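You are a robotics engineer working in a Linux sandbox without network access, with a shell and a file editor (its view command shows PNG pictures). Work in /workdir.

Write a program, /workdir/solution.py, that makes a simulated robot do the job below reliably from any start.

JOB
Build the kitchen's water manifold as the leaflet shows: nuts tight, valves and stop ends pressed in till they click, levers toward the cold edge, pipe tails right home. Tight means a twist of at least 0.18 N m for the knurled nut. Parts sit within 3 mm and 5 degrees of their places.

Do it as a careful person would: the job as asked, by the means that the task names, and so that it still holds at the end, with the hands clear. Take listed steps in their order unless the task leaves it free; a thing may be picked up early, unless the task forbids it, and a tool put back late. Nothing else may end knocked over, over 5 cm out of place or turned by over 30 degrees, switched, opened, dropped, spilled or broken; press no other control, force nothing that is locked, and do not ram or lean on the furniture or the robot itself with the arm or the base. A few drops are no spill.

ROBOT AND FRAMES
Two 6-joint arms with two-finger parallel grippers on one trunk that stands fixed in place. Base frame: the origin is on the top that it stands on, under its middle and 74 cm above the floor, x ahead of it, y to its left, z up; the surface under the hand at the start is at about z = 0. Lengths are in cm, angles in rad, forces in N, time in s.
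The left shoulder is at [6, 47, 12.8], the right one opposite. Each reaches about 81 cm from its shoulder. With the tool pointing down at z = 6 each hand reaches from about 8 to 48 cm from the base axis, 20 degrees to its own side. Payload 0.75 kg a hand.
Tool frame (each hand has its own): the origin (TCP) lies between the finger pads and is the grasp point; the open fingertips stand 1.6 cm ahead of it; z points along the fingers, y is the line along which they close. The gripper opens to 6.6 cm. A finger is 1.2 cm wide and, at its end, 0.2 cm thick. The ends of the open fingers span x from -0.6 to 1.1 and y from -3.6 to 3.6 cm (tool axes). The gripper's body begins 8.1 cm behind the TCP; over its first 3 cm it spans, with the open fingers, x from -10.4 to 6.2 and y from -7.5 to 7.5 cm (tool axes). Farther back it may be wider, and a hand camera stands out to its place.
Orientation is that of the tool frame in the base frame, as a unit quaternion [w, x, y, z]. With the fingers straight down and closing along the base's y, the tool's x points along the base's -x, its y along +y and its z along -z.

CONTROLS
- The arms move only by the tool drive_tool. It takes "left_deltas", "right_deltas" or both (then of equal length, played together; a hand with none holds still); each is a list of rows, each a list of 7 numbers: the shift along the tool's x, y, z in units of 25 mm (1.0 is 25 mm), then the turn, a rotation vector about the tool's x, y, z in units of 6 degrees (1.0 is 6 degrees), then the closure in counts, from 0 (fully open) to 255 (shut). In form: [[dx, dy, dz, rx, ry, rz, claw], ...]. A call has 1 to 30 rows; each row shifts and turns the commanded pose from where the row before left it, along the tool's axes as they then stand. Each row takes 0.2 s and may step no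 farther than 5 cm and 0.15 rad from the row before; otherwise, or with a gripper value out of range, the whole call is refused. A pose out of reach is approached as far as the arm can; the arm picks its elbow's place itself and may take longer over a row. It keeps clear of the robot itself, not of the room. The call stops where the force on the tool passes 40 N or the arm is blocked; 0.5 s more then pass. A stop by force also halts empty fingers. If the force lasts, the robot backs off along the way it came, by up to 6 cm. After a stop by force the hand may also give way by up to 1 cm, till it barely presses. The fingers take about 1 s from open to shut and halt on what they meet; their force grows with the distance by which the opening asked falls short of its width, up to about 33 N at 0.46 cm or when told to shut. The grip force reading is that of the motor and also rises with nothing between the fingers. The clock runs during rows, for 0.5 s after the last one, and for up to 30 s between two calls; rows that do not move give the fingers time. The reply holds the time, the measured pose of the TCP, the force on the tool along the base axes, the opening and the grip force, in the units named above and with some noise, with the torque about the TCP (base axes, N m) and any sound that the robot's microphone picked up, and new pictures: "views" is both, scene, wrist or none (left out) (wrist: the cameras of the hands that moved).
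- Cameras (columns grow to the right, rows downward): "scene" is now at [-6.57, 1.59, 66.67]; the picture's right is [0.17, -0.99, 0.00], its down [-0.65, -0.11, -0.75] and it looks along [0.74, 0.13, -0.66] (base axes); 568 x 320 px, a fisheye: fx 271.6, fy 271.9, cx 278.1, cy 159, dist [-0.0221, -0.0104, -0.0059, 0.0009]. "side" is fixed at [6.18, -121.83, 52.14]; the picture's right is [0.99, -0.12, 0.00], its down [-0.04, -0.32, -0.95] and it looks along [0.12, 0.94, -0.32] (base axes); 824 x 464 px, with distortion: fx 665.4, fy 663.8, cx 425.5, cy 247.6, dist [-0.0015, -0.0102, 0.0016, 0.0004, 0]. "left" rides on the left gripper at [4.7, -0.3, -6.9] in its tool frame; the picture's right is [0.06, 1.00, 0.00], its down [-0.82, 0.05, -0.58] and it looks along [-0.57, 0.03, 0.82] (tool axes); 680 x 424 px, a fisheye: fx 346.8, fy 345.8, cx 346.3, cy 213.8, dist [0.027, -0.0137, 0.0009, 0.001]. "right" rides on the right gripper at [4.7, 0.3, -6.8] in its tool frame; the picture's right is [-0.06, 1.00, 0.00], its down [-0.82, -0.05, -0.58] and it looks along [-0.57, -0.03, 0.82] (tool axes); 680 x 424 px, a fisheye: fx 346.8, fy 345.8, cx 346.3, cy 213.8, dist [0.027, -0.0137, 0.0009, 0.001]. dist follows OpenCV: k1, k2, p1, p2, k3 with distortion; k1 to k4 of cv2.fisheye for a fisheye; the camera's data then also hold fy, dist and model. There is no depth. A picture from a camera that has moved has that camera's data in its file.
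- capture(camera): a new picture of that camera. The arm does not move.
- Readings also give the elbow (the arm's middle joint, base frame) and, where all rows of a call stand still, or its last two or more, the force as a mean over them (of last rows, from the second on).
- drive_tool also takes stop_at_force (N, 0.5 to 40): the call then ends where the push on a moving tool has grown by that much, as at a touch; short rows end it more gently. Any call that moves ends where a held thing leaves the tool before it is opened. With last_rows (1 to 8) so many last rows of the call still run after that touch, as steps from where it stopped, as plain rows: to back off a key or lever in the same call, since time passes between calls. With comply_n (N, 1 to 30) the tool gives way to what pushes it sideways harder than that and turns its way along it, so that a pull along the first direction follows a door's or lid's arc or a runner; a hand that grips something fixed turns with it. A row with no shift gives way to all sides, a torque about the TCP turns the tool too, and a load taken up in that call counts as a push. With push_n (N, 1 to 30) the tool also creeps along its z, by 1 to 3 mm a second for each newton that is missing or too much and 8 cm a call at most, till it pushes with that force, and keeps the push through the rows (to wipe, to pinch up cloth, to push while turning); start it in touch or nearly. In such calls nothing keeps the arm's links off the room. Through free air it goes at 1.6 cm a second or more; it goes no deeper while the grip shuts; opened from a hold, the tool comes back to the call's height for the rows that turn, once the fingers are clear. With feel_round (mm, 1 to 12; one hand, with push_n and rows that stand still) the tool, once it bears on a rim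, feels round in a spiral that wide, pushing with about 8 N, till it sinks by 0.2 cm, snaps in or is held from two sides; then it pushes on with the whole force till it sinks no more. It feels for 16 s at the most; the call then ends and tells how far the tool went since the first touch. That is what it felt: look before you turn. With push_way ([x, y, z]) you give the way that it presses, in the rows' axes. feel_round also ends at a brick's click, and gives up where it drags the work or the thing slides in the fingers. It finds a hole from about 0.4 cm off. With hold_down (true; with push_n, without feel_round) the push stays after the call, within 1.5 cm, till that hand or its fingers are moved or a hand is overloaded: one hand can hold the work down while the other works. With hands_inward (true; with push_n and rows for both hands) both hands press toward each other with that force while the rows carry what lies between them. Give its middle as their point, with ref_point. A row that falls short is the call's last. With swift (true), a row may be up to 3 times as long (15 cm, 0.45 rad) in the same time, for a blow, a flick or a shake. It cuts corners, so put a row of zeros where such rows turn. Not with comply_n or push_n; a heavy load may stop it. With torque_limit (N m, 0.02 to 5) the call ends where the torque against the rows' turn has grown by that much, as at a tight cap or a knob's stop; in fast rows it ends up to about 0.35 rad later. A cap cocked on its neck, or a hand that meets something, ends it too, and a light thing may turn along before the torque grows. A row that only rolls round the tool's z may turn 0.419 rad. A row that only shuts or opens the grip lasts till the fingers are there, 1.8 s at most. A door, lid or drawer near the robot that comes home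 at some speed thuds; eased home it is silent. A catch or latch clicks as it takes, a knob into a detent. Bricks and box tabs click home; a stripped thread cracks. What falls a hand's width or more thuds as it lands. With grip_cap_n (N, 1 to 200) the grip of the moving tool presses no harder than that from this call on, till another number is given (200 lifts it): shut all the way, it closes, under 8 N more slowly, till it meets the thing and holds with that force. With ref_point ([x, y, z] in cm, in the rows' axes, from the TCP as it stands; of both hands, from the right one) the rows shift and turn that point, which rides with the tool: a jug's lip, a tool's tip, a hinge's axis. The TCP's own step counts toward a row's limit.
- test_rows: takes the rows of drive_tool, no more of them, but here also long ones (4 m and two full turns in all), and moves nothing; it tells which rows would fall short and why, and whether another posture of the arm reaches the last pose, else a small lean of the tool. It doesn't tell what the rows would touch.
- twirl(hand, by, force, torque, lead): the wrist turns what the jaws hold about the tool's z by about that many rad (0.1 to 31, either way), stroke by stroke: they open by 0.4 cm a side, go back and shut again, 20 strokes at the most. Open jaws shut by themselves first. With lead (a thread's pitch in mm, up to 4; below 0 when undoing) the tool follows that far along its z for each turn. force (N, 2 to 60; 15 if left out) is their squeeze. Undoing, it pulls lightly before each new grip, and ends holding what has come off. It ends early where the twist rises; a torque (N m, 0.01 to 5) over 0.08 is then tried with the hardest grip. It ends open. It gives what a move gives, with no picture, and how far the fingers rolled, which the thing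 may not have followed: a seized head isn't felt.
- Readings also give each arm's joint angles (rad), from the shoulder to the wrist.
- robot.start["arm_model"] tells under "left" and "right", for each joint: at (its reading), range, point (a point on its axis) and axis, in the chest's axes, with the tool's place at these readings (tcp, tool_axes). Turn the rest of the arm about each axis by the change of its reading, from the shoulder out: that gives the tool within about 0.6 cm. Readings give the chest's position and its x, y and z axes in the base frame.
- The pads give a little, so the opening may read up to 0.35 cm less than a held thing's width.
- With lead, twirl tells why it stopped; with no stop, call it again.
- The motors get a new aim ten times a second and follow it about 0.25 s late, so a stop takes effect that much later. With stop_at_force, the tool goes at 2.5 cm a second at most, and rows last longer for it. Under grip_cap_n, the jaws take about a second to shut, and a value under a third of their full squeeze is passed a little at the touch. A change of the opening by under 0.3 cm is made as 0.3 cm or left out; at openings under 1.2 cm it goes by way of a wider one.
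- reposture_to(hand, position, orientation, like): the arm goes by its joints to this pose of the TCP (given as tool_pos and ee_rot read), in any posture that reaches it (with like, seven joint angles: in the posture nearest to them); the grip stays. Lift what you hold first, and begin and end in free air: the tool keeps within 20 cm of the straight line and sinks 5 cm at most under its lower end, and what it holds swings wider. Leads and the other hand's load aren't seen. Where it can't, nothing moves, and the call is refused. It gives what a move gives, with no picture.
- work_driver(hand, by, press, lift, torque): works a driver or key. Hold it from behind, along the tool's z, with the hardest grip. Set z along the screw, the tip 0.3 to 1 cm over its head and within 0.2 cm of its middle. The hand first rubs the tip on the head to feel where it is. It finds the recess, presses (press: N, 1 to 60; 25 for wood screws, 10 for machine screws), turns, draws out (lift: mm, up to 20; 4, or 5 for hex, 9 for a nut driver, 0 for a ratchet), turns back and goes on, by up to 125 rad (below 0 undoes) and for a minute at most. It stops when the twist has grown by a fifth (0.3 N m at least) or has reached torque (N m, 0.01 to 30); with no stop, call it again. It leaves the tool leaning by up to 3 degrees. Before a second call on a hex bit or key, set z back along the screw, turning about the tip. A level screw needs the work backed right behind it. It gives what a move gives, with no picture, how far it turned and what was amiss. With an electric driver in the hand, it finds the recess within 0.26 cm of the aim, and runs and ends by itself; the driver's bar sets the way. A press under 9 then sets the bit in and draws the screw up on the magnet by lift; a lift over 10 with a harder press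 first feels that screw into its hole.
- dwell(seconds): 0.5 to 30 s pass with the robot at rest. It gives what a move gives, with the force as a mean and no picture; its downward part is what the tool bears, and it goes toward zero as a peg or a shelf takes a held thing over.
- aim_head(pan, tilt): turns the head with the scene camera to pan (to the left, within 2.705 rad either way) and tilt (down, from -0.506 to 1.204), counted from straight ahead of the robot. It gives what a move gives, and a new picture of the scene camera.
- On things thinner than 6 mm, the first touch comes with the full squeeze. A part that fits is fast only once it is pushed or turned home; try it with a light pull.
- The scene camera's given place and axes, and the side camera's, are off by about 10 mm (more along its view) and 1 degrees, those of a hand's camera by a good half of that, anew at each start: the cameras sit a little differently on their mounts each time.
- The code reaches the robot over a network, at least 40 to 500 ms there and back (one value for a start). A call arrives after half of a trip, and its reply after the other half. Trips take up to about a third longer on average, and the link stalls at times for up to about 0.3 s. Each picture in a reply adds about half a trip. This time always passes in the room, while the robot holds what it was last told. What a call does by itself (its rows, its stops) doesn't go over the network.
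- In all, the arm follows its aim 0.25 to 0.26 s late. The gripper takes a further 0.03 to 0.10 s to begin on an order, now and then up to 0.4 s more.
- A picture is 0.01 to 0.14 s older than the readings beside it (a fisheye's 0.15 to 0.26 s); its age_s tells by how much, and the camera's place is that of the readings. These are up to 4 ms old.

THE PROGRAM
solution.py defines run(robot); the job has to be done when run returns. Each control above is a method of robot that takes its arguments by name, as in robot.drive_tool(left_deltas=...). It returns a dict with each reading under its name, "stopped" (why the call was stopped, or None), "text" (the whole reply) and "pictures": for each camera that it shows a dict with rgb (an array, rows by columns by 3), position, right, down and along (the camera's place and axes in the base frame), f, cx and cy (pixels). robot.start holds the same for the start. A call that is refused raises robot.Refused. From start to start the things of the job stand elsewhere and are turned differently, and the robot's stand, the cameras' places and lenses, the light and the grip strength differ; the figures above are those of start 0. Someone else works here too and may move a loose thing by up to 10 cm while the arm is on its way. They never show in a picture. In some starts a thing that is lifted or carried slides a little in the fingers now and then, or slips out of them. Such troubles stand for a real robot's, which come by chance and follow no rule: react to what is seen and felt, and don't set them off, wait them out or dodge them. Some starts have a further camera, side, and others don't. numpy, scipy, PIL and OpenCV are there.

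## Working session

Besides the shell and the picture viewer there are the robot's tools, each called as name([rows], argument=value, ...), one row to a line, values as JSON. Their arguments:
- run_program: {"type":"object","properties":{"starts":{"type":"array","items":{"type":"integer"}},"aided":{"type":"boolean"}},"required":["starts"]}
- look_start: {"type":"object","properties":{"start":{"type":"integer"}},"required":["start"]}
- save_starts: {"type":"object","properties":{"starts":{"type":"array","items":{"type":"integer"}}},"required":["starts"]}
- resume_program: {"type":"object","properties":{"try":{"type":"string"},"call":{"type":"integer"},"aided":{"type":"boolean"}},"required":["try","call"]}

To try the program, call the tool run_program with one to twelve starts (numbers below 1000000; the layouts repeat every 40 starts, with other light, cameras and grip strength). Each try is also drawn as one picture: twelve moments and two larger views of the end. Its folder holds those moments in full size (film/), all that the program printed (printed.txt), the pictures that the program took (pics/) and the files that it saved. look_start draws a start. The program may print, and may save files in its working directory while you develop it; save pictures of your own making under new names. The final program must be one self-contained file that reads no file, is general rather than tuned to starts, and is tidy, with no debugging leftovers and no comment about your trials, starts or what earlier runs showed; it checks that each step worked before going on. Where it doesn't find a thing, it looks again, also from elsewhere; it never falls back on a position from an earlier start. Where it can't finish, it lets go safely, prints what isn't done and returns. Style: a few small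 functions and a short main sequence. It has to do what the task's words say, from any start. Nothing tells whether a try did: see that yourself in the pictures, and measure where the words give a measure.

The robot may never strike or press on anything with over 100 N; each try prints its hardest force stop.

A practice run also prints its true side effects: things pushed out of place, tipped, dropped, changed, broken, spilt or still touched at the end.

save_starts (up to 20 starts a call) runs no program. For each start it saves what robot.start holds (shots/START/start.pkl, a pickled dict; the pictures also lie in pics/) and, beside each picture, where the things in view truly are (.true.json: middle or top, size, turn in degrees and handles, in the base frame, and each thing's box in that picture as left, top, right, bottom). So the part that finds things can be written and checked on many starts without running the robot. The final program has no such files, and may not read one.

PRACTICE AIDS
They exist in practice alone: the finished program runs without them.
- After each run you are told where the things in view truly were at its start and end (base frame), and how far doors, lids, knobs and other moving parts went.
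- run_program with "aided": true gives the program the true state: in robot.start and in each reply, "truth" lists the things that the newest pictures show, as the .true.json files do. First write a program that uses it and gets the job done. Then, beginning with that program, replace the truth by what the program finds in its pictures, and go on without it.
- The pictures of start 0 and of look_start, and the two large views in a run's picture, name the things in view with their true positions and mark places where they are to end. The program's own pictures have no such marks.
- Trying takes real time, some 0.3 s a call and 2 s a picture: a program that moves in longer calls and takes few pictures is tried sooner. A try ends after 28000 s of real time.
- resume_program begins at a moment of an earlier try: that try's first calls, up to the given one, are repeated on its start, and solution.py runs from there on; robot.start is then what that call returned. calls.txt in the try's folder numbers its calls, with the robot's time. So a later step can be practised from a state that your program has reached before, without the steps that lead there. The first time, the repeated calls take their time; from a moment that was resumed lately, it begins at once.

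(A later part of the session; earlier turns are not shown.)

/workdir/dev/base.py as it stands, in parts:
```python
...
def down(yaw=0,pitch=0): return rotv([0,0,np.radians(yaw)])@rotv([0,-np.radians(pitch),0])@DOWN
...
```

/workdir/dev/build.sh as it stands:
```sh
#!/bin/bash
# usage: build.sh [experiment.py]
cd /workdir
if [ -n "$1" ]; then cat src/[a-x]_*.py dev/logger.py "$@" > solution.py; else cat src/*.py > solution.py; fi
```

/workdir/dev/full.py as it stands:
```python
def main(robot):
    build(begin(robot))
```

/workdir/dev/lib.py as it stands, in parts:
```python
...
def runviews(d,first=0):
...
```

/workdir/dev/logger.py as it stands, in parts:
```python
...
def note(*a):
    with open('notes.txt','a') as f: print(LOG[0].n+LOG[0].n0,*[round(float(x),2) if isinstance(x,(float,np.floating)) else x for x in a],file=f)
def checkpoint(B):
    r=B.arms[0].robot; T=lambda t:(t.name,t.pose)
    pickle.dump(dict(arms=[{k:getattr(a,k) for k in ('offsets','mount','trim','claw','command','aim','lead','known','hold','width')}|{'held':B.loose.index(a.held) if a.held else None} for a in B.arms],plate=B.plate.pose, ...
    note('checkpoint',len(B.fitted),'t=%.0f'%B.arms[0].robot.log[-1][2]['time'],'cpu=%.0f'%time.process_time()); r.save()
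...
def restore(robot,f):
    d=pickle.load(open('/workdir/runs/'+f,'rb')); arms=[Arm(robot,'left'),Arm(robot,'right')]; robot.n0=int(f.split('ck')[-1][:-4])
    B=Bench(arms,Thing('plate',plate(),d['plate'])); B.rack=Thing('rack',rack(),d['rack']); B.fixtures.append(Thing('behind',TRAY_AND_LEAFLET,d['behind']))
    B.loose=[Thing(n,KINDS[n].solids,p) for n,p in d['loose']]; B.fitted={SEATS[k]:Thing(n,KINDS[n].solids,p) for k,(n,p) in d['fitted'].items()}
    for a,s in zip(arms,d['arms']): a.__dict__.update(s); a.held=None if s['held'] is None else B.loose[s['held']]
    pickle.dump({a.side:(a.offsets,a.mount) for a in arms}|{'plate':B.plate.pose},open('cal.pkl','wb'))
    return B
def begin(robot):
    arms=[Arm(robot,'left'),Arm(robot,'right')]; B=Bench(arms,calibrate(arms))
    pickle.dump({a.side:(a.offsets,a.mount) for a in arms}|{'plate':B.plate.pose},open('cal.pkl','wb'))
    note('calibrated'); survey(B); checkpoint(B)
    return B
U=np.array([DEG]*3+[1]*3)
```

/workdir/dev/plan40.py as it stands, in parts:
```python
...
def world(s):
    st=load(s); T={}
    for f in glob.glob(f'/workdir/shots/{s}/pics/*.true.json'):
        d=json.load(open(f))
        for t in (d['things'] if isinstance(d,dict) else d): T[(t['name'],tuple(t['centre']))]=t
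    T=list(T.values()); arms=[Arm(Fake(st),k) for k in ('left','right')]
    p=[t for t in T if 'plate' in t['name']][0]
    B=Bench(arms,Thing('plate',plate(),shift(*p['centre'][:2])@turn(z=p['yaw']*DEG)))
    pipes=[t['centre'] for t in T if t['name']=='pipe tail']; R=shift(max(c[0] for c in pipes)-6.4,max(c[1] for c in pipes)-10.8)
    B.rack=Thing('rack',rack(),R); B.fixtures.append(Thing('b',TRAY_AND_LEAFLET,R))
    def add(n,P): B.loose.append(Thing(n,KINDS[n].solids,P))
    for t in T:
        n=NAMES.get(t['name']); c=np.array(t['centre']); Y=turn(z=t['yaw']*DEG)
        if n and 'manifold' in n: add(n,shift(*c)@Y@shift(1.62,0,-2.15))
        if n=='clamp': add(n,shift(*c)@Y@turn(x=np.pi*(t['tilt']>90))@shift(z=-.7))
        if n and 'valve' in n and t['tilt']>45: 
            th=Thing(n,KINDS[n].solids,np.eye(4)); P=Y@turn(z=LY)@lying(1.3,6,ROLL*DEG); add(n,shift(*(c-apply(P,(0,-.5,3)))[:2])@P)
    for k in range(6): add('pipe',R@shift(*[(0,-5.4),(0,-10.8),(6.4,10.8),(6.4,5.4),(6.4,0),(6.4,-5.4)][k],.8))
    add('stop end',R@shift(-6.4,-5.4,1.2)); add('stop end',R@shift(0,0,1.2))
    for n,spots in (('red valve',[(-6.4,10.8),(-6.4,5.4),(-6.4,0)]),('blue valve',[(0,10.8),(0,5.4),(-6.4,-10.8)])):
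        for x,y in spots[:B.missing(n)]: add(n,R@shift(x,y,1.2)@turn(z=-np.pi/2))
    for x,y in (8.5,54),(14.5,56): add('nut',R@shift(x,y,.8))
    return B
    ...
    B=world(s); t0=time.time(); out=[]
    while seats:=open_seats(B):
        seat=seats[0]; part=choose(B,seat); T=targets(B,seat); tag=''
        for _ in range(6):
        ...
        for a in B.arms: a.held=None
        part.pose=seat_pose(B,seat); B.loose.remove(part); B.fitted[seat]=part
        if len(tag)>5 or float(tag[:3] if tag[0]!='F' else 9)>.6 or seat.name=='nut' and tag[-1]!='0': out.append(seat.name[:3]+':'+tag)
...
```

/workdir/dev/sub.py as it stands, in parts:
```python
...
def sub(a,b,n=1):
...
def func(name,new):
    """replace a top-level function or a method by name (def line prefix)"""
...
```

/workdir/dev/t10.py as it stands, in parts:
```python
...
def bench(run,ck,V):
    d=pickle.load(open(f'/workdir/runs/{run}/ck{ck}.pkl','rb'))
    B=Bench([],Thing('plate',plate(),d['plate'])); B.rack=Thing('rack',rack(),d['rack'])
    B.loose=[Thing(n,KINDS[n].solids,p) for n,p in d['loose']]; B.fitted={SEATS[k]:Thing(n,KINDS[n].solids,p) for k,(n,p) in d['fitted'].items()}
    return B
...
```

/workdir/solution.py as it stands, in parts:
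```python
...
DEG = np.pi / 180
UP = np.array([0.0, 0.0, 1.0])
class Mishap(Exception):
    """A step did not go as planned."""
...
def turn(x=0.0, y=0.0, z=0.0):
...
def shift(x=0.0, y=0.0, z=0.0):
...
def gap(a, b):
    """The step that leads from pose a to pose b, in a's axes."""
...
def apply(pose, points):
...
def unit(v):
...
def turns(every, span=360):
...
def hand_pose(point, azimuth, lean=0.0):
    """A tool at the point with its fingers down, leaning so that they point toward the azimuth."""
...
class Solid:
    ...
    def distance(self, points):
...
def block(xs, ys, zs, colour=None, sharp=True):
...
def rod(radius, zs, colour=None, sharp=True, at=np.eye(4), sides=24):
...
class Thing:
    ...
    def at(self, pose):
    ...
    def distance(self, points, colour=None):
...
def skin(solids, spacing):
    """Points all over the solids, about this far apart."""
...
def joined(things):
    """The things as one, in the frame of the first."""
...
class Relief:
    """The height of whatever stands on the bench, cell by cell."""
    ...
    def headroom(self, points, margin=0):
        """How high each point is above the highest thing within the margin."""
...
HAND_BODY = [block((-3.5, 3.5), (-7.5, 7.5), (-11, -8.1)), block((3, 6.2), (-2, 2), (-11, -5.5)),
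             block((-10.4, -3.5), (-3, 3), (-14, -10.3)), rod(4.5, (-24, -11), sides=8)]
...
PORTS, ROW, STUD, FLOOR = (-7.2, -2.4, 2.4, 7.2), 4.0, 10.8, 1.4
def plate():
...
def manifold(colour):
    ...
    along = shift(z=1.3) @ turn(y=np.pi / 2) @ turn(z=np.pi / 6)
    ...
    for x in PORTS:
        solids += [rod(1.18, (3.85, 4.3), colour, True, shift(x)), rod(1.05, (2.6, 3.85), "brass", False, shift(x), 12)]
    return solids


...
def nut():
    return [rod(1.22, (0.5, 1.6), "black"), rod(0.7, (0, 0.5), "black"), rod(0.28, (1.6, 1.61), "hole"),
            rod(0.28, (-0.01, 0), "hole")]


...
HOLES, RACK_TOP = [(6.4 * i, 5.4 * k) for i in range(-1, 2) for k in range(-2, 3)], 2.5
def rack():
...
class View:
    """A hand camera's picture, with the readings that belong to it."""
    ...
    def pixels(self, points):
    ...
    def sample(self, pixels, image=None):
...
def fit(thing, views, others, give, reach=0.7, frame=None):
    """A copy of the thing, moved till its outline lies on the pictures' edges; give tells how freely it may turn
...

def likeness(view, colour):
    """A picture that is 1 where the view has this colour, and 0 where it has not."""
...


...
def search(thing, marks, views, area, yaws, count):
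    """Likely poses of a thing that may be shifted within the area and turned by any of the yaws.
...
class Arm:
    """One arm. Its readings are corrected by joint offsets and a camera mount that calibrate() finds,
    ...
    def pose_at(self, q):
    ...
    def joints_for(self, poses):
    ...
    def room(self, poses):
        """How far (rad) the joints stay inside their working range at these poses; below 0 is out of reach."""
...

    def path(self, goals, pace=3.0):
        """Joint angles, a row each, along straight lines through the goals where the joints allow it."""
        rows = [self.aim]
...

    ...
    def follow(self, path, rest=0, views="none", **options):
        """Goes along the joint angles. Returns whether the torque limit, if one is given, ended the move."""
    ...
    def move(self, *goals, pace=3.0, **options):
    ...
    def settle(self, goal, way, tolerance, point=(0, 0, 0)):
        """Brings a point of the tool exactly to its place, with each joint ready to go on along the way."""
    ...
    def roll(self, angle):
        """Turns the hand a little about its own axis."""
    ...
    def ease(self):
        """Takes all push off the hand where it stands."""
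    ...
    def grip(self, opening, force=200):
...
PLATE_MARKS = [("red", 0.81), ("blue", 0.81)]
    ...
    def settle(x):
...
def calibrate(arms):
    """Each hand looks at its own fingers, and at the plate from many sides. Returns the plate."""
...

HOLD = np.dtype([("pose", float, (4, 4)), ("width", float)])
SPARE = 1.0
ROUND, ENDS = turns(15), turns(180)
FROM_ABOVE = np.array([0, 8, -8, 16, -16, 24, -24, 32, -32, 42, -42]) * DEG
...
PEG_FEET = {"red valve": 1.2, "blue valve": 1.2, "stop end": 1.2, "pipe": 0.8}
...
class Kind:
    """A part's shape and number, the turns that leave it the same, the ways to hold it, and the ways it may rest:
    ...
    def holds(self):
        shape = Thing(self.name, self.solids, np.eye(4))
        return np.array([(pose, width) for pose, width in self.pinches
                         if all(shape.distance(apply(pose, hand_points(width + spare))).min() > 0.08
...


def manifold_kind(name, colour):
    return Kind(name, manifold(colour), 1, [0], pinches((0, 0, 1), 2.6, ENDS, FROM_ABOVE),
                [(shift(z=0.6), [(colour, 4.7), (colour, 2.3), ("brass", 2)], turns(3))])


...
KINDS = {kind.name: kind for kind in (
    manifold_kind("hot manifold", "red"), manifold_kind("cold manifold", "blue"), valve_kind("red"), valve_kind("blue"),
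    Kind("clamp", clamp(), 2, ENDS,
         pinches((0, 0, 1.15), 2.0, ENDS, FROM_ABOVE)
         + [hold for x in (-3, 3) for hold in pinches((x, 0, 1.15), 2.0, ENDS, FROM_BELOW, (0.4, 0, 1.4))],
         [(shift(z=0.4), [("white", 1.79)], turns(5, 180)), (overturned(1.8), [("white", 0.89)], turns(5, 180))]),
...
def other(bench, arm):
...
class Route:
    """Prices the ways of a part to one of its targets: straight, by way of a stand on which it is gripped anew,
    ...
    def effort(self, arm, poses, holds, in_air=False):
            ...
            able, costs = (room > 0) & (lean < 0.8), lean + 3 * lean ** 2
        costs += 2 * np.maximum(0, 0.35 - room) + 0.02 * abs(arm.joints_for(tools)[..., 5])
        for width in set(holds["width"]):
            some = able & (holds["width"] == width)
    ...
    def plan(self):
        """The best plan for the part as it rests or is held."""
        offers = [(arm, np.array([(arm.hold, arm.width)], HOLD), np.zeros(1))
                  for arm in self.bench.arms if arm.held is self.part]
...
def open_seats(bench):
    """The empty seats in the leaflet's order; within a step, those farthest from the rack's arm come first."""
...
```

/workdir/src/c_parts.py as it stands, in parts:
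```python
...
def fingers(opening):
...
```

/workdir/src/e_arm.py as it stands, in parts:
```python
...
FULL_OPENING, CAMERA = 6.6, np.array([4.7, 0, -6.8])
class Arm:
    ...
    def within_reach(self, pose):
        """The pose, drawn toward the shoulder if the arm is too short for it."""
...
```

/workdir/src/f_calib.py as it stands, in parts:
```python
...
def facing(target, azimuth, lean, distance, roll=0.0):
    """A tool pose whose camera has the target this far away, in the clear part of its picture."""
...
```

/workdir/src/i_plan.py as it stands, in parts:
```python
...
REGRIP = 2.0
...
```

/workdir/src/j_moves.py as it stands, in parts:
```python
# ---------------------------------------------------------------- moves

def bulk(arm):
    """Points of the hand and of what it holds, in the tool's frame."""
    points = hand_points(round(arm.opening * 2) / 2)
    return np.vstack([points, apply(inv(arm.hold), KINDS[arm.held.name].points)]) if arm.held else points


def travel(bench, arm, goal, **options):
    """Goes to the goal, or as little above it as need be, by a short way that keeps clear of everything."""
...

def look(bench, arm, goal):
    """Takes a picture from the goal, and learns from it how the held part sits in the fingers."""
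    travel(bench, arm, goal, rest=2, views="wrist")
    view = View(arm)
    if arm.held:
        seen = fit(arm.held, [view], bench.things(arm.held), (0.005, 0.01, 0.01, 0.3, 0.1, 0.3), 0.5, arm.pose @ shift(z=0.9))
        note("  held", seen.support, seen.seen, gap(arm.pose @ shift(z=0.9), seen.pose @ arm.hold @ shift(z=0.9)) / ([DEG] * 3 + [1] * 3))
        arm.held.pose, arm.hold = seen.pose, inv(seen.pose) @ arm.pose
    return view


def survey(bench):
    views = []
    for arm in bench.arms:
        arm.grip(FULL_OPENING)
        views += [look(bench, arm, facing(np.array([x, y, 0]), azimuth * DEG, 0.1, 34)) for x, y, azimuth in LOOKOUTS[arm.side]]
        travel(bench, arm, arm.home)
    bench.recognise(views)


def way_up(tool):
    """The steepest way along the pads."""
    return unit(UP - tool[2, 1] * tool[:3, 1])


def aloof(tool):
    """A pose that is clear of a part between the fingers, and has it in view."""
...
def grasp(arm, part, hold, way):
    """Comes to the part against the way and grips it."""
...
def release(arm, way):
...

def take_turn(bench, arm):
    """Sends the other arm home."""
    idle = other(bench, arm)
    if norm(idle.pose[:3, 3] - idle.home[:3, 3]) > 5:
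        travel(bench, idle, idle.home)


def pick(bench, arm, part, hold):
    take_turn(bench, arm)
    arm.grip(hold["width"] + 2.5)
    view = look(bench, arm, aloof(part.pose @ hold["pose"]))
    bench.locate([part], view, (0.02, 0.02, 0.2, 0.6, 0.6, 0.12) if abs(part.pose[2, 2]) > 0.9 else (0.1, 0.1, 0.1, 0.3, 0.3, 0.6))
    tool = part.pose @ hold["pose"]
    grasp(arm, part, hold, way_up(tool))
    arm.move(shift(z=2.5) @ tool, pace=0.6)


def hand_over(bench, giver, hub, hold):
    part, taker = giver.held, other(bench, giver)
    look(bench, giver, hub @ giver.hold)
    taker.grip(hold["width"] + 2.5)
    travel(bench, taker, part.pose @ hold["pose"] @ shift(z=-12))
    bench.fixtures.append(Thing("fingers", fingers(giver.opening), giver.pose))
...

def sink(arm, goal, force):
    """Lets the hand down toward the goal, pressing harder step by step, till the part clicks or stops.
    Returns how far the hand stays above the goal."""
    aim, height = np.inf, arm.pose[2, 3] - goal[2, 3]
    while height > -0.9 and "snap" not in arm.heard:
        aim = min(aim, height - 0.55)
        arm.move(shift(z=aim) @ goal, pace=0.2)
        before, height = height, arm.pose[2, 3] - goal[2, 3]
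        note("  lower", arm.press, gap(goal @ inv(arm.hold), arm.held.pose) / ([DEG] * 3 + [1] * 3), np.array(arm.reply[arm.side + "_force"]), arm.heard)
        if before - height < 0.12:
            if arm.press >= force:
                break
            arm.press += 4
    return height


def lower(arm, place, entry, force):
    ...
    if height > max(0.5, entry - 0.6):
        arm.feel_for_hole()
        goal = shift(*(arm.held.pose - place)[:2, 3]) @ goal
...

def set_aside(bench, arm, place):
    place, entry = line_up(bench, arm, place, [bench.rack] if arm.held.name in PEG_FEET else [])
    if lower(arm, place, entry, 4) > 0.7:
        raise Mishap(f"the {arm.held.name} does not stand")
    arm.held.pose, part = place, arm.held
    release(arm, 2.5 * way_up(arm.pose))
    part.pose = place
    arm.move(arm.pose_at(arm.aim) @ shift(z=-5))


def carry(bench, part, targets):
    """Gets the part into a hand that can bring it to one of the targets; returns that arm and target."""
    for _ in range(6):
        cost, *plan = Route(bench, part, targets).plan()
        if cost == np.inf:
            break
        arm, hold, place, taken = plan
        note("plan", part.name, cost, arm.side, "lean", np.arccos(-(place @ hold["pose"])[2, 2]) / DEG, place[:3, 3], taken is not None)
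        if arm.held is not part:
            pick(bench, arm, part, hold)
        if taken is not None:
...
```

View /workdir/out/a.png

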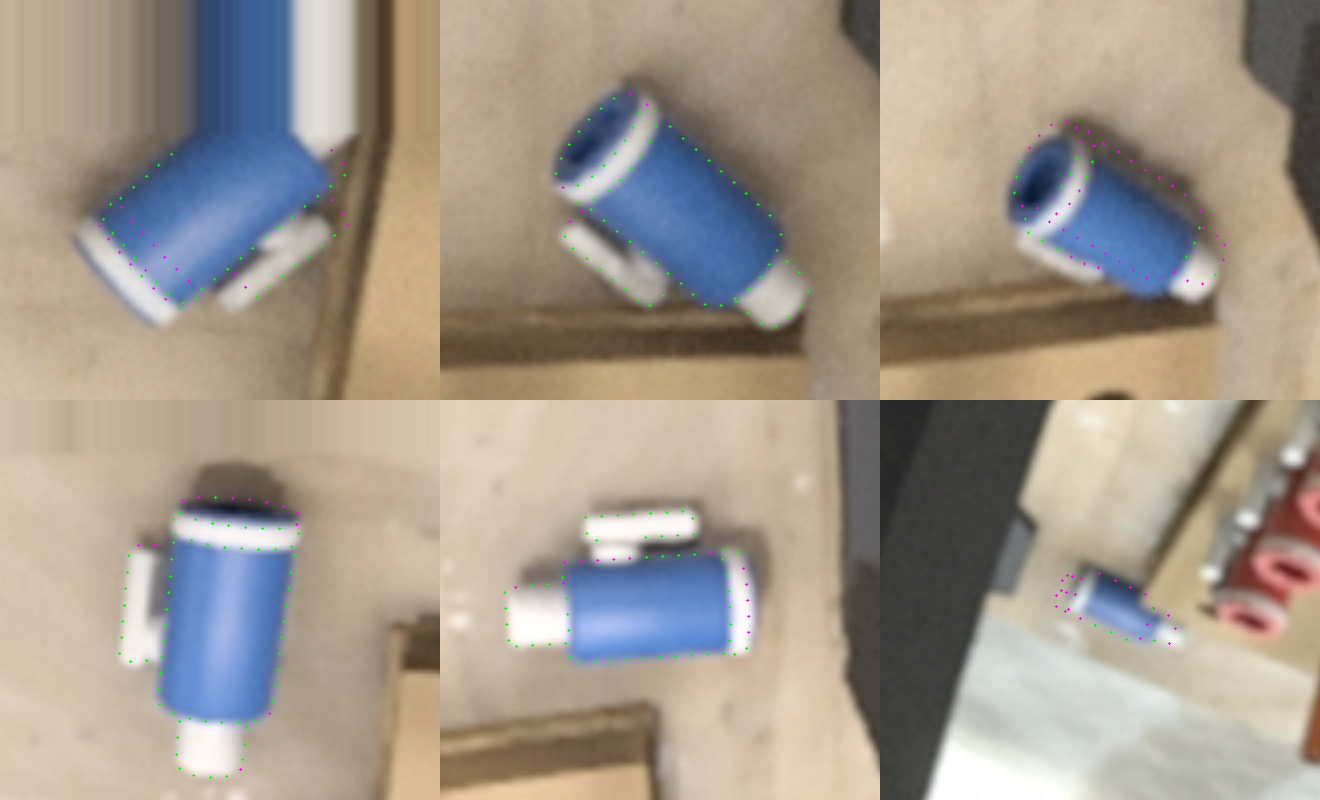

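```bash
cd /workdir/dev; cp -r ../src ../src_c4; python - <<'E'
from sub import *
sub('rod(1.18, (3.85, 4.3), colour','rod(1.19, (3.85, 4.3), colour')
sub('''rod(0.28, (1.6, 1.61), "hole"),
            rod(0.28, (-0.01, 0), "hole")]''','''rod(0.31, (1.6, 1.61), "hole"),
            rod(0.31, (-0.01, 0), "hole")]''')
sub('''def likeness(view, colour):''','''def best_fit(thing, view, others, give, frame, motions, enough):
    """Like fit, but where the support is not enough, the thing is also sought after each of the frame's motions."""
    def attempt(motion):
        return fit(thing.at(frame @ motion @ inv(frame) @ thing.pose), [view], others, give, frame=frame)

    near = attempt(np.eye(4))
    far = max(map(attempt, motions), key=lambda seen: seen.support) if near.support < enough else near
    return far if far.support > near.support + 0.08 and far.seen > near.seen / 2 else near


def likeness(view, colour):''')
func('feel_for_hole','')
# holds with prices
sub('HOLD = np.dtype([("pose", float, (4, 4)), ("width", float)])','HOLD = np.dtype([("pose", float, (4, 4)), ("width", float), ("price", float)])')
func('pinches','''
def pinches(point, width, azimuths, leans, pad=PAD, price=0):
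    """Holds that bring a place on the pads to a point of the part: the tool's pose in the part's frame, and the width."""
    return [(hand_pose(point, azimuth, lean) @ inv(shift(*pad)), width, price) for azimuth in azimuths for lean in leans]
''')
sub('SPARE = 1.0\n','SPARE, PAD = 1.0, (0.3, 0, 0.9)\n')
sub('''np.array([(pose, width) for pose, width in self.pinches''','''np.array([(pose, width, price) for pose, width, price in self.pinches''')
sub('''    return Kind(name, manifold(colour), 1, [0], pinches((0, 0, 1), 2.6, ENDS, FROM_ABOVE),''','''    return Kind(name, manifold(colour), 1, [0],
                [hold for x in (0, -1.5, 1.5, -3, 3) for hold in pinches((x, 0, 1), 2.6, ENDS, FROM_ABOVE, price=abs(x) / 3)],''')
sub('''         pinches((0, 0, 1.15), 2.0, ENDS, FROM_ABOVE)
''','''         [hold for x in (0, -1.5, 1.5, -4, 4) for hold in pinches((x, 0, 1.15), 2.0, ENDS, FROM_ABOVE, price=abs(x) / 4)]
''')
sub('''        costs += 2 * np.maximum(0, 0.35 - room) + 0.02 * abs(arm.joints_for(tools)[..., 5])
''','''        costs += 2 * np.maximum(0, 0.35 - room) + 0.02 * abs(arm.joints_for(tools)[..., 5]) + holds["price"]
        costs += 0.5 * max(0, self.bench.failures - 1) * np.random.random(costs.shape)
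''')
sub('np.array([(arm.hold, arm.width)], HOLD)','np.array([(arm.hold, arm.width, 0)], HOLD)')
E
cat > ../src/h_bench.py <<'E'
# ---------------------------------------------------------------- the bench and what is on it

Seat = namedtuple("Seat", "step name x y z yaw force")
SEATS = ([Seat(1, "hot manifold", 0, ROW, FLOOR, 0, 4), Seat(1, "cold manifold", 0, -ROW, FLOOR, 0, 4)]
         + [Seat(2, "clamp", x, 0, 3.1, np.pi / 2, 4) for x in (-STUD, STUD)]
         + [Seat(3, "nut", x, 0, 4.5, 0, 4) for x in (-STUD, STUD)]
         + [Seat(4, name, x, y, 4.28, 0, 32) for name, y in (("red valve", ROW), ("blue valve", -ROW)) for x in PORTS[:3]]
         + [Seat(5, "stop end", PORTS[3], y, 4.28, 0, 32) for y in (ROW, -ROW)]
         + [Seat(6, "pipe", x, y, 7.9, 0, 32) for y in (ROW, -ROW) for x in PORTS[:3]])

AREA = ((8, 56), (-60, 64))
LOOKOUTS = {"left": [(32, 54, -90), (32, 40, -90), (32, 27, -80), (40, 38, 0), (29, 34, -20), (24, 12, -55)],
            "right": [(27, -48, 85), (27, -35, 90), (27, -22, 80), (29, -40, 10), (25, -24, 35), (24, -6, 60)]}
ROBOT = ([rod(4.7, (0, 4.5)), rod(3.7, (0, 11))]
         + [block((-20, x), (-2.3, 2.3), (0, top)) for x, top in ((2.5, 15), (1.2, 18), (0, 21), (-3, 40))]
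         + [rod(radius, (0, top), at=shift(6, y)) for y in (47, -47) for radius, top in ((10.3, 2), (9.3, 14), (5, 40))])
TRAY_AND_LEAFLET = ([block((11, 32), (-17, 13), (0, 7)), block((14, 30), (-15, 11), (7, 11))]
                    + [block((17.5 + x, 40), (16, 51), (0, 1.43 * (x + 1))) for x in range(14)])


def middle(thing):
    return apply(thing.pose, (thing.low + thing.high) / 2)


def upright(thing):
    return thing.pose[2, 2] > 0.9


def best_views(views, point, count=3):
    def worth(view):
        return view.sample(view.pixels(point[None, None]), view.clear)[0, 0] * unit(point - view.pose[:3, 3])[2] ** 6
    return sorted(views, key=worth, reverse=True)[:count]


def overlap(a, b):
    return b.distance(apply(a.pose, np.linspace(a.low, a.high, 11)[3:8])).min() < 0.1


class Bench:
    """What is known of the things on the bench."""

    def __init__(self, arms):
        self.arms, self.failures = arms, 0
        self.fixtures = [Thing("robot", ROBOT, np.eye(4))]
        self.plate, self.rack, self.loose, self.fitted = None, None, [], {}

    def assembly(self):
        return [self.plate, *self.fitted.values()]

    def things(self, *but):
        return [thing for thing in [*self.assembly(), self.rack, *self.loose] if thing and thing not in but]

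    def obstacles(self, *but):
        return self.things(*but) + self.fixtures

    def missing(self, name):
        return KINDS[name].count - sum(thing.name == name for thing in self.things())

    def seat_pose(self, seat):
        return self.plate.pose @ shift(seat.x, seat.y, seat.z) @ turn(z=seat.yaw)

    def due_seats(self):
        """The empty seats of the leaflet's first unfinished step, those farthest from the rack's arm first."""
        empty = [seat for seat in SEATS if seat not in self.fitted]
        return sorted((seat for seat in empty if seat.step == empty[0].step),
                      key=lambda seat: -norm(self.seat_pose(seat)[:3, 3] - self.arms[1].shoulder))

    def seat_of(self, part):
        """The due seat that the part has entered, if any."""
        for seat in self.due_seats():
            offset = inv(self.seat_pose(seat)) @ part.pose
            if seat.name == part.name and offset[2, 2] > 0.98 and norm(offset[:2, 3]) < 0.5 and offset[2, 3] < 1.15:
                return seat
        return None

    def holes(self):
        return apply(self.rack.pose, np.insert(HOLES, 2, 0, 1))

    def bare_spots(self, points, relief):
        """Poses on the bench, between the arms, at which the points stay clear of everything."""
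        poses = [self.rack.pose @ shift(x, y) @ turn(z=yaw)
                 for x in range(-15, 16, 3) for y in range(16, 41, 3) for yaw in turns(30)]
        return np.array([pose for pose in poses if relief.headroom(apply(pose, points), 1.5).min() > -0.1]).reshape(-1, 4, 4)

    def stands(self, kind, relief):
        """The poses in which a part can be set aside: in an empty hole of the rack, or on the bare bench."""
        if kind.name not in PEG_FEET:
            return self.bare_spots(kind.points, relief)
        spots = self.holes()[relief.headroom(self.holes(), 0.6) > -RACK_TOP - 0.1] + PEG_FEET[kind.name] * UP
        return np.array([shift(*spot) @ turn(z=yaw) for spot in spots for yaw in turns(30)]).reshape(-1, 4, 4)

    def may_rest(self, thing, relief):
        if upright(thing) and thing.name in PEG_FEET:
            return norm((self.holes() - thing.pose[:3, 3]) / (1, 1, 1.8), axis=1).min() < 1.3
        heights = relief.headroom(apply(thing.pose, KINDS[thing.name].points))
        return np.median(heights) > 0 and heights.min() < 1.9

    def confirm(self, guess, views):
        """The guess fitted to the views, or None if they do not bear it out."""
        thing = fit(guess, best_views(views, middle(guess)), self.things(), (0.06, 0.06, 0.3, 1, 1, 0.4), frame=shift(*middle(guess)))
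        if thing.support < 0.5 or thing.seen < 40:
            return None
        thing.support += 0.1 * upright(thing)
        return thing

    def candidates(self, kind, views, floor):
        relief = Relief(self.obstacles(*self.loose))
        for rest, marks, yaws in kind.rests:
            shape = Thing(kind.name, kind.solids, shift(z=floor) @ rest)
            found = search(shape, [(colour, floor + height) for colour, height in marks], views, AREA, yaws, 80)
            guesses = [guess for guess in (shape.at(pose) for _, pose in found) if self.may_rest(guess, relief)]
            for guess in guesses[:kind.count + 3]:
                if (thing := self.confirm(guess, views)) and self.may_rest(thing, relief):
                    yield thing
        for seat in self.due_seats() if self.failures and not floor else []:
            for height in (0, 0.8) if seat.name == kind.name else []:
                thing = self.confirm(Thing(kind.name, kind.solids, shift(z=height) @ self.seat_pose(seat)), views)
                if thing and self.seat_of(thing):
                    yield thing

    def find_plate(self, views):
        """Follows the plate, with all that is on it, if it was moved."""
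        def attempt(pose):
            return fit(whole.at(pose), best_views(views, pose[:3, 3], 2), [], (0.003, 0.003, 0.1, 1, 1, 0.1))

        whole = joined(self.assembly())
        if attempt(whole.pose).support < 0.4:
            area = [(centre - 14, centre + 14) for centre in whole.pose[:2, 3]]
            marks = PLATE_MARKS + [("brass", 2.7)] * bool(self.fitted)
            poses = [whole.pose] + [pose for _, pose in search(whole.at(np.eye(4)), marks, views, area, turns(3), 4)]
            self.displace(self.assembly(), max(map(attempt, poses), key=lambda seen: seen.support).pose)

    def find_rack(self, views):
        shape = Thing("rack", rack(), np.eye(4))
        found = search(shape, [("hole", RACK_TOP + 0.01)], views, ((12, 44), (-48, -8)), np.arange(-20, 21, 2) * DEG, 1)
        if not found:
            raise Mishap("the rack is not to be seen")
        if not self.rack:
            self.fixtures.append(Thing("tray and leaflet", TRAY_AND_LEAFLET, found[0][1]))
        self.rack = shape.at(found[0][1])

    def recognise(self, views):
        """Takes the best-supported candidates that do not overlap as the loose parts."""
        self.find_plate(views)
        self.find_rack(views)
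        self.loose = []
        for floor in 0, RACK_TOP, 4:
            found = [thing for kind in KINDS.values() if self.missing(kind.name)
                     for thing in self.candidates(kind, views, floor)]
            for thing in sorted(found, key=lambda thing: -thing.support):
                note("   cand", thing.name, thing.support, thing.seen, middle(thing), thing.pose[2, 2])
                rivals = self.loose if self.seat_of(thing) else self.things(self.rack, self.plate)
                if self.missing(thing.name) and not any(overlap(thing, known) or overlap(known, thing) for known in rivals):
                    self.loose.append(thing)
        note("SURVEY missing", {name: self.missing(name) for name in KINDS if self.missing(name)})

    def displace(self, things, pose):
        """Moves the things, as one, so that the first has this pose; returns that motion."""
        motion = pose @ inv(things[0].pose)
        for thing in things:
            thing.pose = motion @ thing.pose
        return motion

    def locate(self, things, view):
        """Moves the things, which rest on the bench as one, to where the view shows them; returns that motion."""
        whole = joined(things)
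        seen = fit(whole, [view], self.things(*things), (0.003, 0.003, 0.03, 0.5, 0.5, 0.1))
        note("  locate", whole.name, seen.support, seen.seen, gap(whole.pose, seen.pose) / U)
        if seen.support < 0.35:
            raise Mishap(f"the {whole.name} is not where it was")
        return self.displace(things, seen.pose)


E
python - <<'E'
from sub import *
func('look','''
def look(bench, arm, goal):
    travel(bench, arm, goal, rest=2, views="wrist")
    return View(arm)


def check_hold(bench, arm, view):
    """Learns from the view how the held part sits in the fingers, in which it may have slid or swung.
    Returns whether it has done so."""
    pad, part = arm.pose @ shift(*PAD), arm.held
    seen = best_fit(part, view, bench.things(part), (0.01, 0.04, 0.02, 0.3, 0.05, 0.3), pad, SLIPS, 0.33 if part.name == "nut" else 0.55)
    slip = gap(pad, seen.pose @ inv(part.pose) @ pad)
    note("  held", seen.support, seen.seen, slip / U)
    part.pose, arm.hold = seen.pose, inv(seen.pose) @ arm.pose
    return norm(slip[:3]) > 5 * DEG or norm(slip[3:]) > 0.6
''')
sub('''# ---------------------------------------------------------------- moves

''','''# ---------------------------------------------------------------- moves

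SLIPS = [shift(x, 0, z) @ turn(y=angle * DEG) for x, z in ((0, 0), (0.7, 0), (-0.7, 0), (0, 0.7), (0, -0.7))
         for angle in range(-48, 49, 12)]
TRIES = [(0, 0), (0, 0), (0.14, 0), (-0.14, 0), (0, 0.14), (0, -0.14)]


''')
func('pick','''
def pick(bench, arm, part, hold):
    take_turn(bench, arm)
    arm.grip(hold["width"] + 2.5)
    view, frame = look(bench, arm, aloof(part.pose @ hold["pose"])), shift(*middle(part))
    shifts = [shift(*x * part.pose[:3, 0]) for x in np.arange(-part.high[0], part.high[0] + 0.1, 1.2)]
    seen = best_fit(part, view, bench.things(part), (0.03, 0.03, 0.2, 0.6, 0.6, 0.12), frame, shifts, 0.85)
    note("  spot", part.name, seen.support, seen.seen, gap(frame, seen.pose @ inv(part.pose) @ frame) / U)
    if seen.support < 0.42 or norm(middle(seen) - middle(part)) > 1.5:
        raise Mishap(f"the {part.name} is not where it was")
    part.pose = seen.pose
    grasp(arm, part, hold, way_up(part.pose @ hold["pose"]))
    if not bench.seat_of(part):
        arm.move(shift(z=2.5) @ part.pose @ arm.hold, pace=0.6)
''')
sub('''    look(bench, giver, hub @ giver.hold)
''','''    take_turn(bench, giver)
    if check_hold(bench, giver, look(bench, giver, hub @ giver.hold)):
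        return
''')
func('sink','''
def sink(arm, goal, force):
    """Lets the hand down toward the goal, pressing harder step by step, till the part clicks or stops.
    Returns how far the hand stays above the goal."""
    aim, height = np.inf, arm.pose[2, 3] - goal[2, 3]
    while height > -1.5 and "snap" not in arm.heard:
        aim = min(aim, height - 0.55)
        arm.move(shift(z=aim) @ goal, pace=0.2)
        before, height = height, arm.pose[2, 3] - goal[2, 3]
        note("  lower", arm.press, gap(goal @ inv(arm.hold), arm.held.pose) / U, np.array(arm.reply[arm.side + "_force"]), arm.heard)
        if before - height < 0.12:
            if arm.press >= force:
                break
            arm.press += 4
    return height
''')
func('lower','''
def take_aim(bench, arm, place, site):
    """Checks the hold and the site in the newest picture; returns where the place truly is."""
    view = View(arm)
    if check_hold(bench, arm, view):
        raise Mishap(f"the {arm.held.name} has slid in the fingers")
    return bench.locate(site, view) @ place if site else place


def enter(bench, arm, place, site, force, depth=0.6):
    """Brings the held part down to its place in the site, the things that are to take it, till it has gone in
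    by the depth. It aims anew whenever it lands on a rim. Returns the true place."""
    entry = max(0, -Relief(bench.obstacles(arm.held)).headroom(apply(place, KINDS[arm.held.name].points), 0.45).min())
    look(bench, arm, shift(z=entry + 1) @ place @ arm.hold @ shift(-1.5, 0, -3.5))
    place = take_aim(bench, arm, place, site)
    arm.move(shift(z=entry + 2.7) @ place @ arm.hold, pace=1.5)
    for offset in TRIES:
        arm.move(shift(z=entry + 0.8) @ place @ arm.hold, pace=0.6, rest=1, views="wrist")
        place, arm.heard = take_aim(bench, arm, place, site), ""
        goal = shift(*offset) @ place @ arm.hold
        arm.settle(shift(z=entry + 0.7) @ goal, UP, 0.08, inv(arm.hold)[:3, 3])
        if sink(arm, goal, min(force, 12)) < max(0.5, entry - depth):
            return shift(*offset) @ place
        arm.ease()
        arm.move(shift(z=1.5) @ arm.pose, pace=0.6)
    raise Mishap(f"the {arm.held.name} does not go in")
''')
func('line_up','')
func('set_aside','''
def set_aside(bench, arm, place):
    part = arm.held
    place = enter(bench, arm, place, [bench.rack] if part.name in PEG_FEET else [], 4)
    release(arm, 2.5 * way_up(arm.pose))
    part.pose = place
    arm.move(arm.pose_at(arm.aim) @ shift(z=-5))


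def lay_down(bench, arm):
    """Lets go of the held part just above a bare spot of the bench."""
    tool = hand_pose((0, 0, 0), 0)
    tool[2, 3] = 0.3 - apply(tool, bulk(arm))[:, 2].min()
    goals = bench.bare_spots(apply(tool, bulk(arm)), Relief(bench.obstacles(arm.held))) @ tool
    if len(goals):
        goal = goals[arm.room(goals).argmax()]
        travel(bench, arm, shift(z=3) @ goal)
        arm.move(goal, pace=0.5)
    release(arm, 6 * UP)
''')
E
cat > ../src/k_job.py <<'E'
# ---------------------------------------------------------------- the job

PATIENCE = 9


def targets(bench, seat, part):
    """The poses in which the part fits the seat. A nut may start with a slight lean."""
    pose, leans = bench.seat_pose(seat), [np.eye(4)]
    for arm in bench.arms if seat.name == "nut" else []:
        axis = np.cross(unit((inv(pose) @ shift(*arm.shoulder))[:3, 3] * (1, 1, 0)), -UP)
        leans += [turn(*axis * angle * DEG) for angle in (2, 4, 6)]
    poses = np.concatenate([pose @ lean @ KINDS[seat.name].symmetry for lean in leans])
    return poses[[np.argmin([norm(gap(pose, part.pose)) for pose in poses])]] if bench.seat_of(part) else poses


def choose(bench):
    """The next seat and its part: one that has entered its seat, one that is in hand, or the easiest to bring."""
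    parts = [arm.held for arm in bench.arms if arm.held] or bench.loose
    for part in filter(bench.seat_of, parts):
        return bench.seat_of(part), part
    for seat in bench.due_seats():
        costs = {part: Route(bench, part, targets(bench, seat, part)).plan()[0] for part in parts if part.name == seat.name}
        if min(costs.values(), default=np.inf) < np.inf:
            return seat, min(costs, key=costs.get)
    raise Mishap(f"no {bench.due_seats()[0].name} is to be had")


def wound(arm, q):
    """How far the hand is rolled in the sense that tightens."""
    return -arm.sign * q[5]


def free_rolls(bench, arm, tool):
    """The ends of the longest roll that the hand can make about its axis without coming near anything."""
    relief, now = Relief(bench.obstacles(arm.held)), wound(arm, arm.joints_for(tool))
    rolls = np.linspace(-2.8, 2.8, 29)
    free = [relief.headroom(apply(tool @ turn(z=roll - now), skin(HAND_BODY, 2.5)), 1.5).min() > 0.5 for roll in rolls]
    first, last = max(np.flatnonzero(np.diff(np.r_[0, free, 0])).reshape(-1, 2), key=np.ptp)
    return rolls[first], rolls[last - 1]


def proves_tight(arm):
    """Turns on by tiny steps with the full grip, and tells whether the twist stays well above what is asked."""
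    arm.grip(0)
    twists = [0, 0]
    while len(twists) < 18 and min(twists[-2:]) < 0.34:
        arm.roll(0.025)
        twists.append(arm.twist)
    note("  twists", np.array(twists), arm.heard, arm.opening)
    return np.minimum(twists[1:], twists[:-1]).max() > 0.26


def screw_on(bench, arm, seat, place):
    def stroke(end, **options):
        start = wound(arm, arm.joints)
        rolls = np.linspace(start, end, 2 + int(abs(end - start) / 0.13))
        return arm.follow([arm.joints_for(axis @ turn(z=first - roll) @ hold) for roll in rolls], **options)

    first, last = free_rolls(bench, arm, place @ arm.hold)
    place = place @ turn(z=wound(arm, arm.joints_for(place @ arm.hold)) - first)
    if not bench.seat_of(arm.held):
        place = enter(bench, arm, place, bench.assembly(), 0, -0.5)
    axis, hold = shift(z=arm.held.pose[2, 3] - place[2, 3] - 0.3) @ place, arm.hold
    for _ in range(int(80 / (last - first)) + 3):
        arm.grip(0, 24)
        stopped = stroke(last, torque_limit=0.15)
        note("  stroke", gap(place, arm.held.pose) / U, arm.pose[2, 3] - place[2, 3] - 1.6, arm.twist, arm.opening, stopped)
        if stopped and proves_tight(arm):
            return
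        arm.grip(arm.width + SPARE)
        axis = shift(z=np.clip(place[2, 3] + 2.15 - arm.pose[2, 3], -0.3, 0.3)) @ axis
        stroke(first)
    raise Mishap("the nut does not get tight")


def push_home(bench, arm, seat, place):
    arm.heard, again = "", bench.seat_of(arm.held)
    if not again:
        place = enter(bench, arm, place, bench.assembly(), seat.force)
    height = sink(arm, place @ arm.hold, seat.force) if again or seat.force > 12 else 0
    if "snap" not in arm.heard and (height > 0.5 or seat.step in (4, 5) and not again):
        raise Mishap(f"the {seat.name} is not home")


def inspect(bench, arm, seat, part):
    """Looks at the part that was just let go, and counts it as fitted if it is seen in its place."""
    arm.move(arm.pose_at(arm.aim) @ shift(z=-6.5), rest=2, views="wrist")
    view, part.pose = View(arm), bench.seat_pose(seat)
    bench.locate([*bench.assembly(), part], view)
    seen = fit(part, [view], bench.things(part), (0.02, 0.02, 0.2, 0.5, 0.5, 0.3))
    miss = gap(part.pose, seen.pose)
    note("RESULT", *seat[1:4], seen.support, seen.seen, miss / U)
    bench.loose.remove(part)
    bench.fitted[seat] = part


def install(bench):
    seat, part = choose(bench)
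    arm, place = carry(bench, part, targets(bench, seat, part))
    (screw_on if seat.name == "nut" else push_home)(bench, arm, seat, place)
    release(arm, 2.5 * way_up(arm.pose))
    inspect(bench, arm, seat, part)


def clear_hands(bench, keep):
    """Draws the hands back from the work. A part that is not in a seat is kept in hand, or else laid down."""
    for arm in sorted(bench.arms, key=lambda arm: bool(arm.held)):
        if arm.held and not bench.seat_of(arm.held):
            arm.ease()
            arm.move(shift(z=3) @ arm.pose, pace=1.0)
            if keep:
                continue
            lay_down(bench, arm)
        elif not arm.at_home():
            arm.width = max(arm.opening, arm.width * bool(arm.held))
            release(arm, -9 * arm.pose[:3, 2])
        travel(bench, arm, arm.home)


def work(bench):
    """Gets ready, as far as that is needed at first or after a mishap, and fits the next part."""
    if bench.failures:
        clear_hands(bench, keep=bench.failures % 4)
    if not bench.plate:
        bench.plate = calibrate(bench.arms)
        calibrated(bench)
    if not bench.rack or bench.failures and not any(arm.held for arm in bench.arms):
        survey(bench)
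        checkpoint(bench)
    install(bench)


def build(bench):
    while len(bench.fitted) < len(SEATS) and bench.failures < PATIENCE:
        try:
            work(bench)
            bench.failures = 0
        except Mishap as mishap:
            print("Trying again:", mishap)
            note("MISHAP", mishap)
            bench.failures += 1
        checkpoint(bench)
    with suppress(Mishap):
        clear_hands(bench, keep=False)
    left = [seat.name for seat in SEATS if seat not in bench.fitted]
    print("Not fitted: " + ", ".join(left) if left else "The manifold is built.")


E
cat > ../src/z_main.py <<'E'
def run(robot):
    build(Bench([Arm(robot, "left"), Arm(robot, "right")]))
E
python - <<'E'
from sub import *
func('take_turn','''
def take_turn(bench, arm):
    """Sends the other arm home."""
    idle = other(bench, arm)
    if not idle.at_home():
        travel(bench, idle, idle.home)
''')
sub('''    def path(self, goals, pace=3.0):''','''    def at_home(self):
        return norm(self.pose[:3, 3] - self.home[:3, 3]) < 5

    def path(self, goals, pace=3.0):''')
sub('/ ([DEG] * 3 + [1] * 3)','/ U',0)
s=open('logger.py').read()
s=s.replace("B=Bench(arms,Thing('plate',plate(),d['plate']));","B=Bench(arms); B.plate=Thing('plate',plate(),d['plate']);")
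s=s[:s.index('def begin(')]+'''def calibrated(B):
    pickle.dump({a.side:(a.offsets,a.mount) for a in B.arms}|{'plate':B.plate.pose},open('cal.pkl','wb')); note('calibrated')
U=np.array([DEG]*3+[1]*3)
'''
s=s.replace("def checkpoint(B):\n","def checkpoint(B):\n    if not B.rack: return\n")
open('logger.py','w').write(s)
open('full.py','w').write('def main(robot):\n    build(Bench([Arm(robot, "left"), Arm(robot, "right")]))\n')
s=open('lib.py').read(); open('lib.py','w').write(s+'U=np.array([DEG]*3+[1]*3)\n')
for f in 'plan40.py','t10.py':
    s=open(f).read()
    s=s.replace("B=Bench(arms,Thing('plate',plate(),shift(*p['centre'][:2])@turn(z=p['yaw']*DEG)))","B=Bench(arms); B.plate=Thing('plate',plate(),shift(*p['centre'][:2])@turn(z=p['yaw']*DEG))")
    s=s.replace("B=Bench([],Thing('plate',plate(),d['plate']));","B=Bench([V[0].arm,V[-1].arm]); B.plate=Thing('plate',plate(),d['plate']);")
    s=s.replace("""    while seats:=open_seats(B):
        seat=seats[0]; part=choose(B,seat); T=targets(B,seat); tag=''""","""    while seats:=B.due_seats():
        try: seat,part=choose(B)
        except Mishap: seat=seats[0]; part=[p for p in B.loose if p.name==seat.name][0]
        T=targets(B,seat,part); tag=''""").replace("seat_pose(B,seat)","B.seat_pose(seat)").replace("(8.5,54),(14.5,56)","(14.5,59),(14.5,56)")
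    open(f,'w').write(s)
E
cd ..; dev/build.sh dev/full.py; python -m pyflakes solution.py 2>&1 | head; grep -n "arm.hold\b" src/j_moves.py | head -3; sed -n '/^def hand_over/,/^def sink/p' src/j_moves.py; cd dev; python plan40.py 34 2
```

```text
python3.13: No module named pyflakes
11:    return np.vstack([points, apply(inv(arm.hold), KINDS[arm.held.name].points)]) if arm.held else points
49:    part.pose, arm.hold = seen.pose, inv(seen.pose) @ arm.pose
87:    arm.held, arm.hold, arm.width = part, hold["pose"] @ step(miss * (0, 1, 0, 1, 0, 1)), width
def hand_over(bench, giver, hub, hold):
    part, taker = giver.held, other(bench, giver)
    take_turn(bench, giver)
    if check_hold(bench, giver, look(bench, giver, hub @ giver.hold)):
        return
    taker.grip(hold["width"] + 2.5)
    travel(bench, taker, part.pose @ hold["pose"] @ shift(z=-12))
    bench.fixtures.append(Thing("fingers", fingers(giver.opening), giver.pose))
    taker.move(part.pose @ hold["pose"] @ shift(z=-6), rest=2, views="wrist")
    seen = fit(part, [View(taker)], [bench.fixtures.pop()], [0.03] * 3 + [0.5] * 3, 1.0)
    note("  offered", seen.support, seen.seen, gap(part.pose, seen.pose) / U)
    part.pose = seen.pose
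    grasp(taker, part, hold, -(part.pose @ hold["pose"])[:3, 2])
    release(giver, -9 * giver.pose[:3, 2])
    travel(bench, giver, giver.home)


def sink(arm, goal, force):
34 5s hot:9.9lHr24 cla:0.9l8 nut:0.7l6 red:0.8r8 blu:3.1rHl8 sto:1.7r16 pip:1.1r16 pip:0.9r8
2 18s col:1.2l8 blu:1.3l16 blu:2.0r24 blu:4.5rHl0 red:2.9lHr0 sto:1.5r16 pip:2.0l24 pip:2.3r24 pip:2.1r24 pip:0.7r8
```

```bash
cd /workdir/dev; python - <<'E'
from sub import *
func('choose','''
def choose(bench):
    """The next seat and its part: one that has entered its seat, one that is in hand, or the easiest to bring."""
    parts, costs = [arm.held for arm in bench.arms if arm.held] or bench.loose, {}
    for part in filter(bench.seat_of, parts):
        return bench.seat_of(part), part
    for seat in bench.due_seats():
        if min(costs.values(), default=np.inf) > 2 * REGRIP:
            costs |= {(seat, part): Route(bench, part, targets(bench, seat, part)).plan()[0]
                      for part in parts if part.name == seat.name}
    if min(costs.values(), default=np.inf) == np.inf:
        raise Mishap(f"no {bench.due_seats()[0].name} is to be had")
    return min(costs, key=costs.get)
''')
sub('''    bench.fixtures.append(Thing("fingers", fingers(giver.opening), giver.pose))
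''','')
sub('[bench.fixtures.pop()]','[Thing("fingers", fingers(giver.opening), giver.pose)]')
sub('bench.assembly(), 0, -0.5)','bench.assembly(), seat.force, -0.5)')
func('survey','''
def survey(bench):
    """Looks over the whole bench, after repeated mishaps from other places than before."""
    views = []
    for arm in bench.arms:
        arm.grip(FULL_OPENING)
        for lookout in LOOKOUTS[arm.side]:
            spots = lookout + np.random.uniform(-1, 1, (20, 3)) * (7, 7, 50) * (bench.failures > 1)
            goals = [arm.within_reach(facing(np.array([x, y, 0]), azimuth * DEG, 0.1, 34)) for x, y, azimuth in spots]
            views.append(look(bench, arm, max(goals, key=lambda goal: min(arm.room(goal), 0.15))))
        travel(bench, arm, arm.home)
    bench.recognise(views)
''')
E
python plan40.py 34 9; cat > t14.py <<'E'
from t10 import *
import lib; lib.note=lambda *a:(print(*a) if 'SURV' in a[0] else None)
for run in '020_start0','020_start6':
    V,cal,log=runviews(run,0); V=[v for v in V if v.call<=60][-12:]; B=bench(run,60,V); B.rack=None; B.failures=1; t0=time.time(); B.recognise(V)
    print(time.time()-t0,[(t.name[:4],middle(t).round(1).tolist(),round(t.support,2)) for t in B.loose if 'blue' in t.name or t.support<.7])
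E
python t14.py; cd ..; dev/build.sh dev/full.py
```

```text
34 5s col:9.9lHr24 cla:0.9l8 nut:0.7l6 red:0.8r8 blu:3.1rHl8 sto:1.7r16 pip:1.1r16 pip:0.9r8
9 8s col:1.2l8 red:1.0l8 blu:1.3r16 blu:4.0rHl8 sto:2.8rSl8 sto:2.8rSl8 pip:1.4r16 pip:1.4r16
SURVEY missing {}
27.672208547592163 [('blue', [25.5, -16.9, 4.2], np.float64(0.83)), ('blue', [25.4, -11.4, 4.2], np.float64(0.8)), ('blue', [19.4, -38.0, 1.1], np.float64(0.7))]
SURVEY missing {}
25.027701377868652 [('blue', [22.8, -45.4, 1.1], np.float64(0.84)), ('blue', [31.8, -16.3, 4.1], np.float64(0.76)), ('blue', [31.9, -21.7, 4.1], np.float64(0.73))]
```

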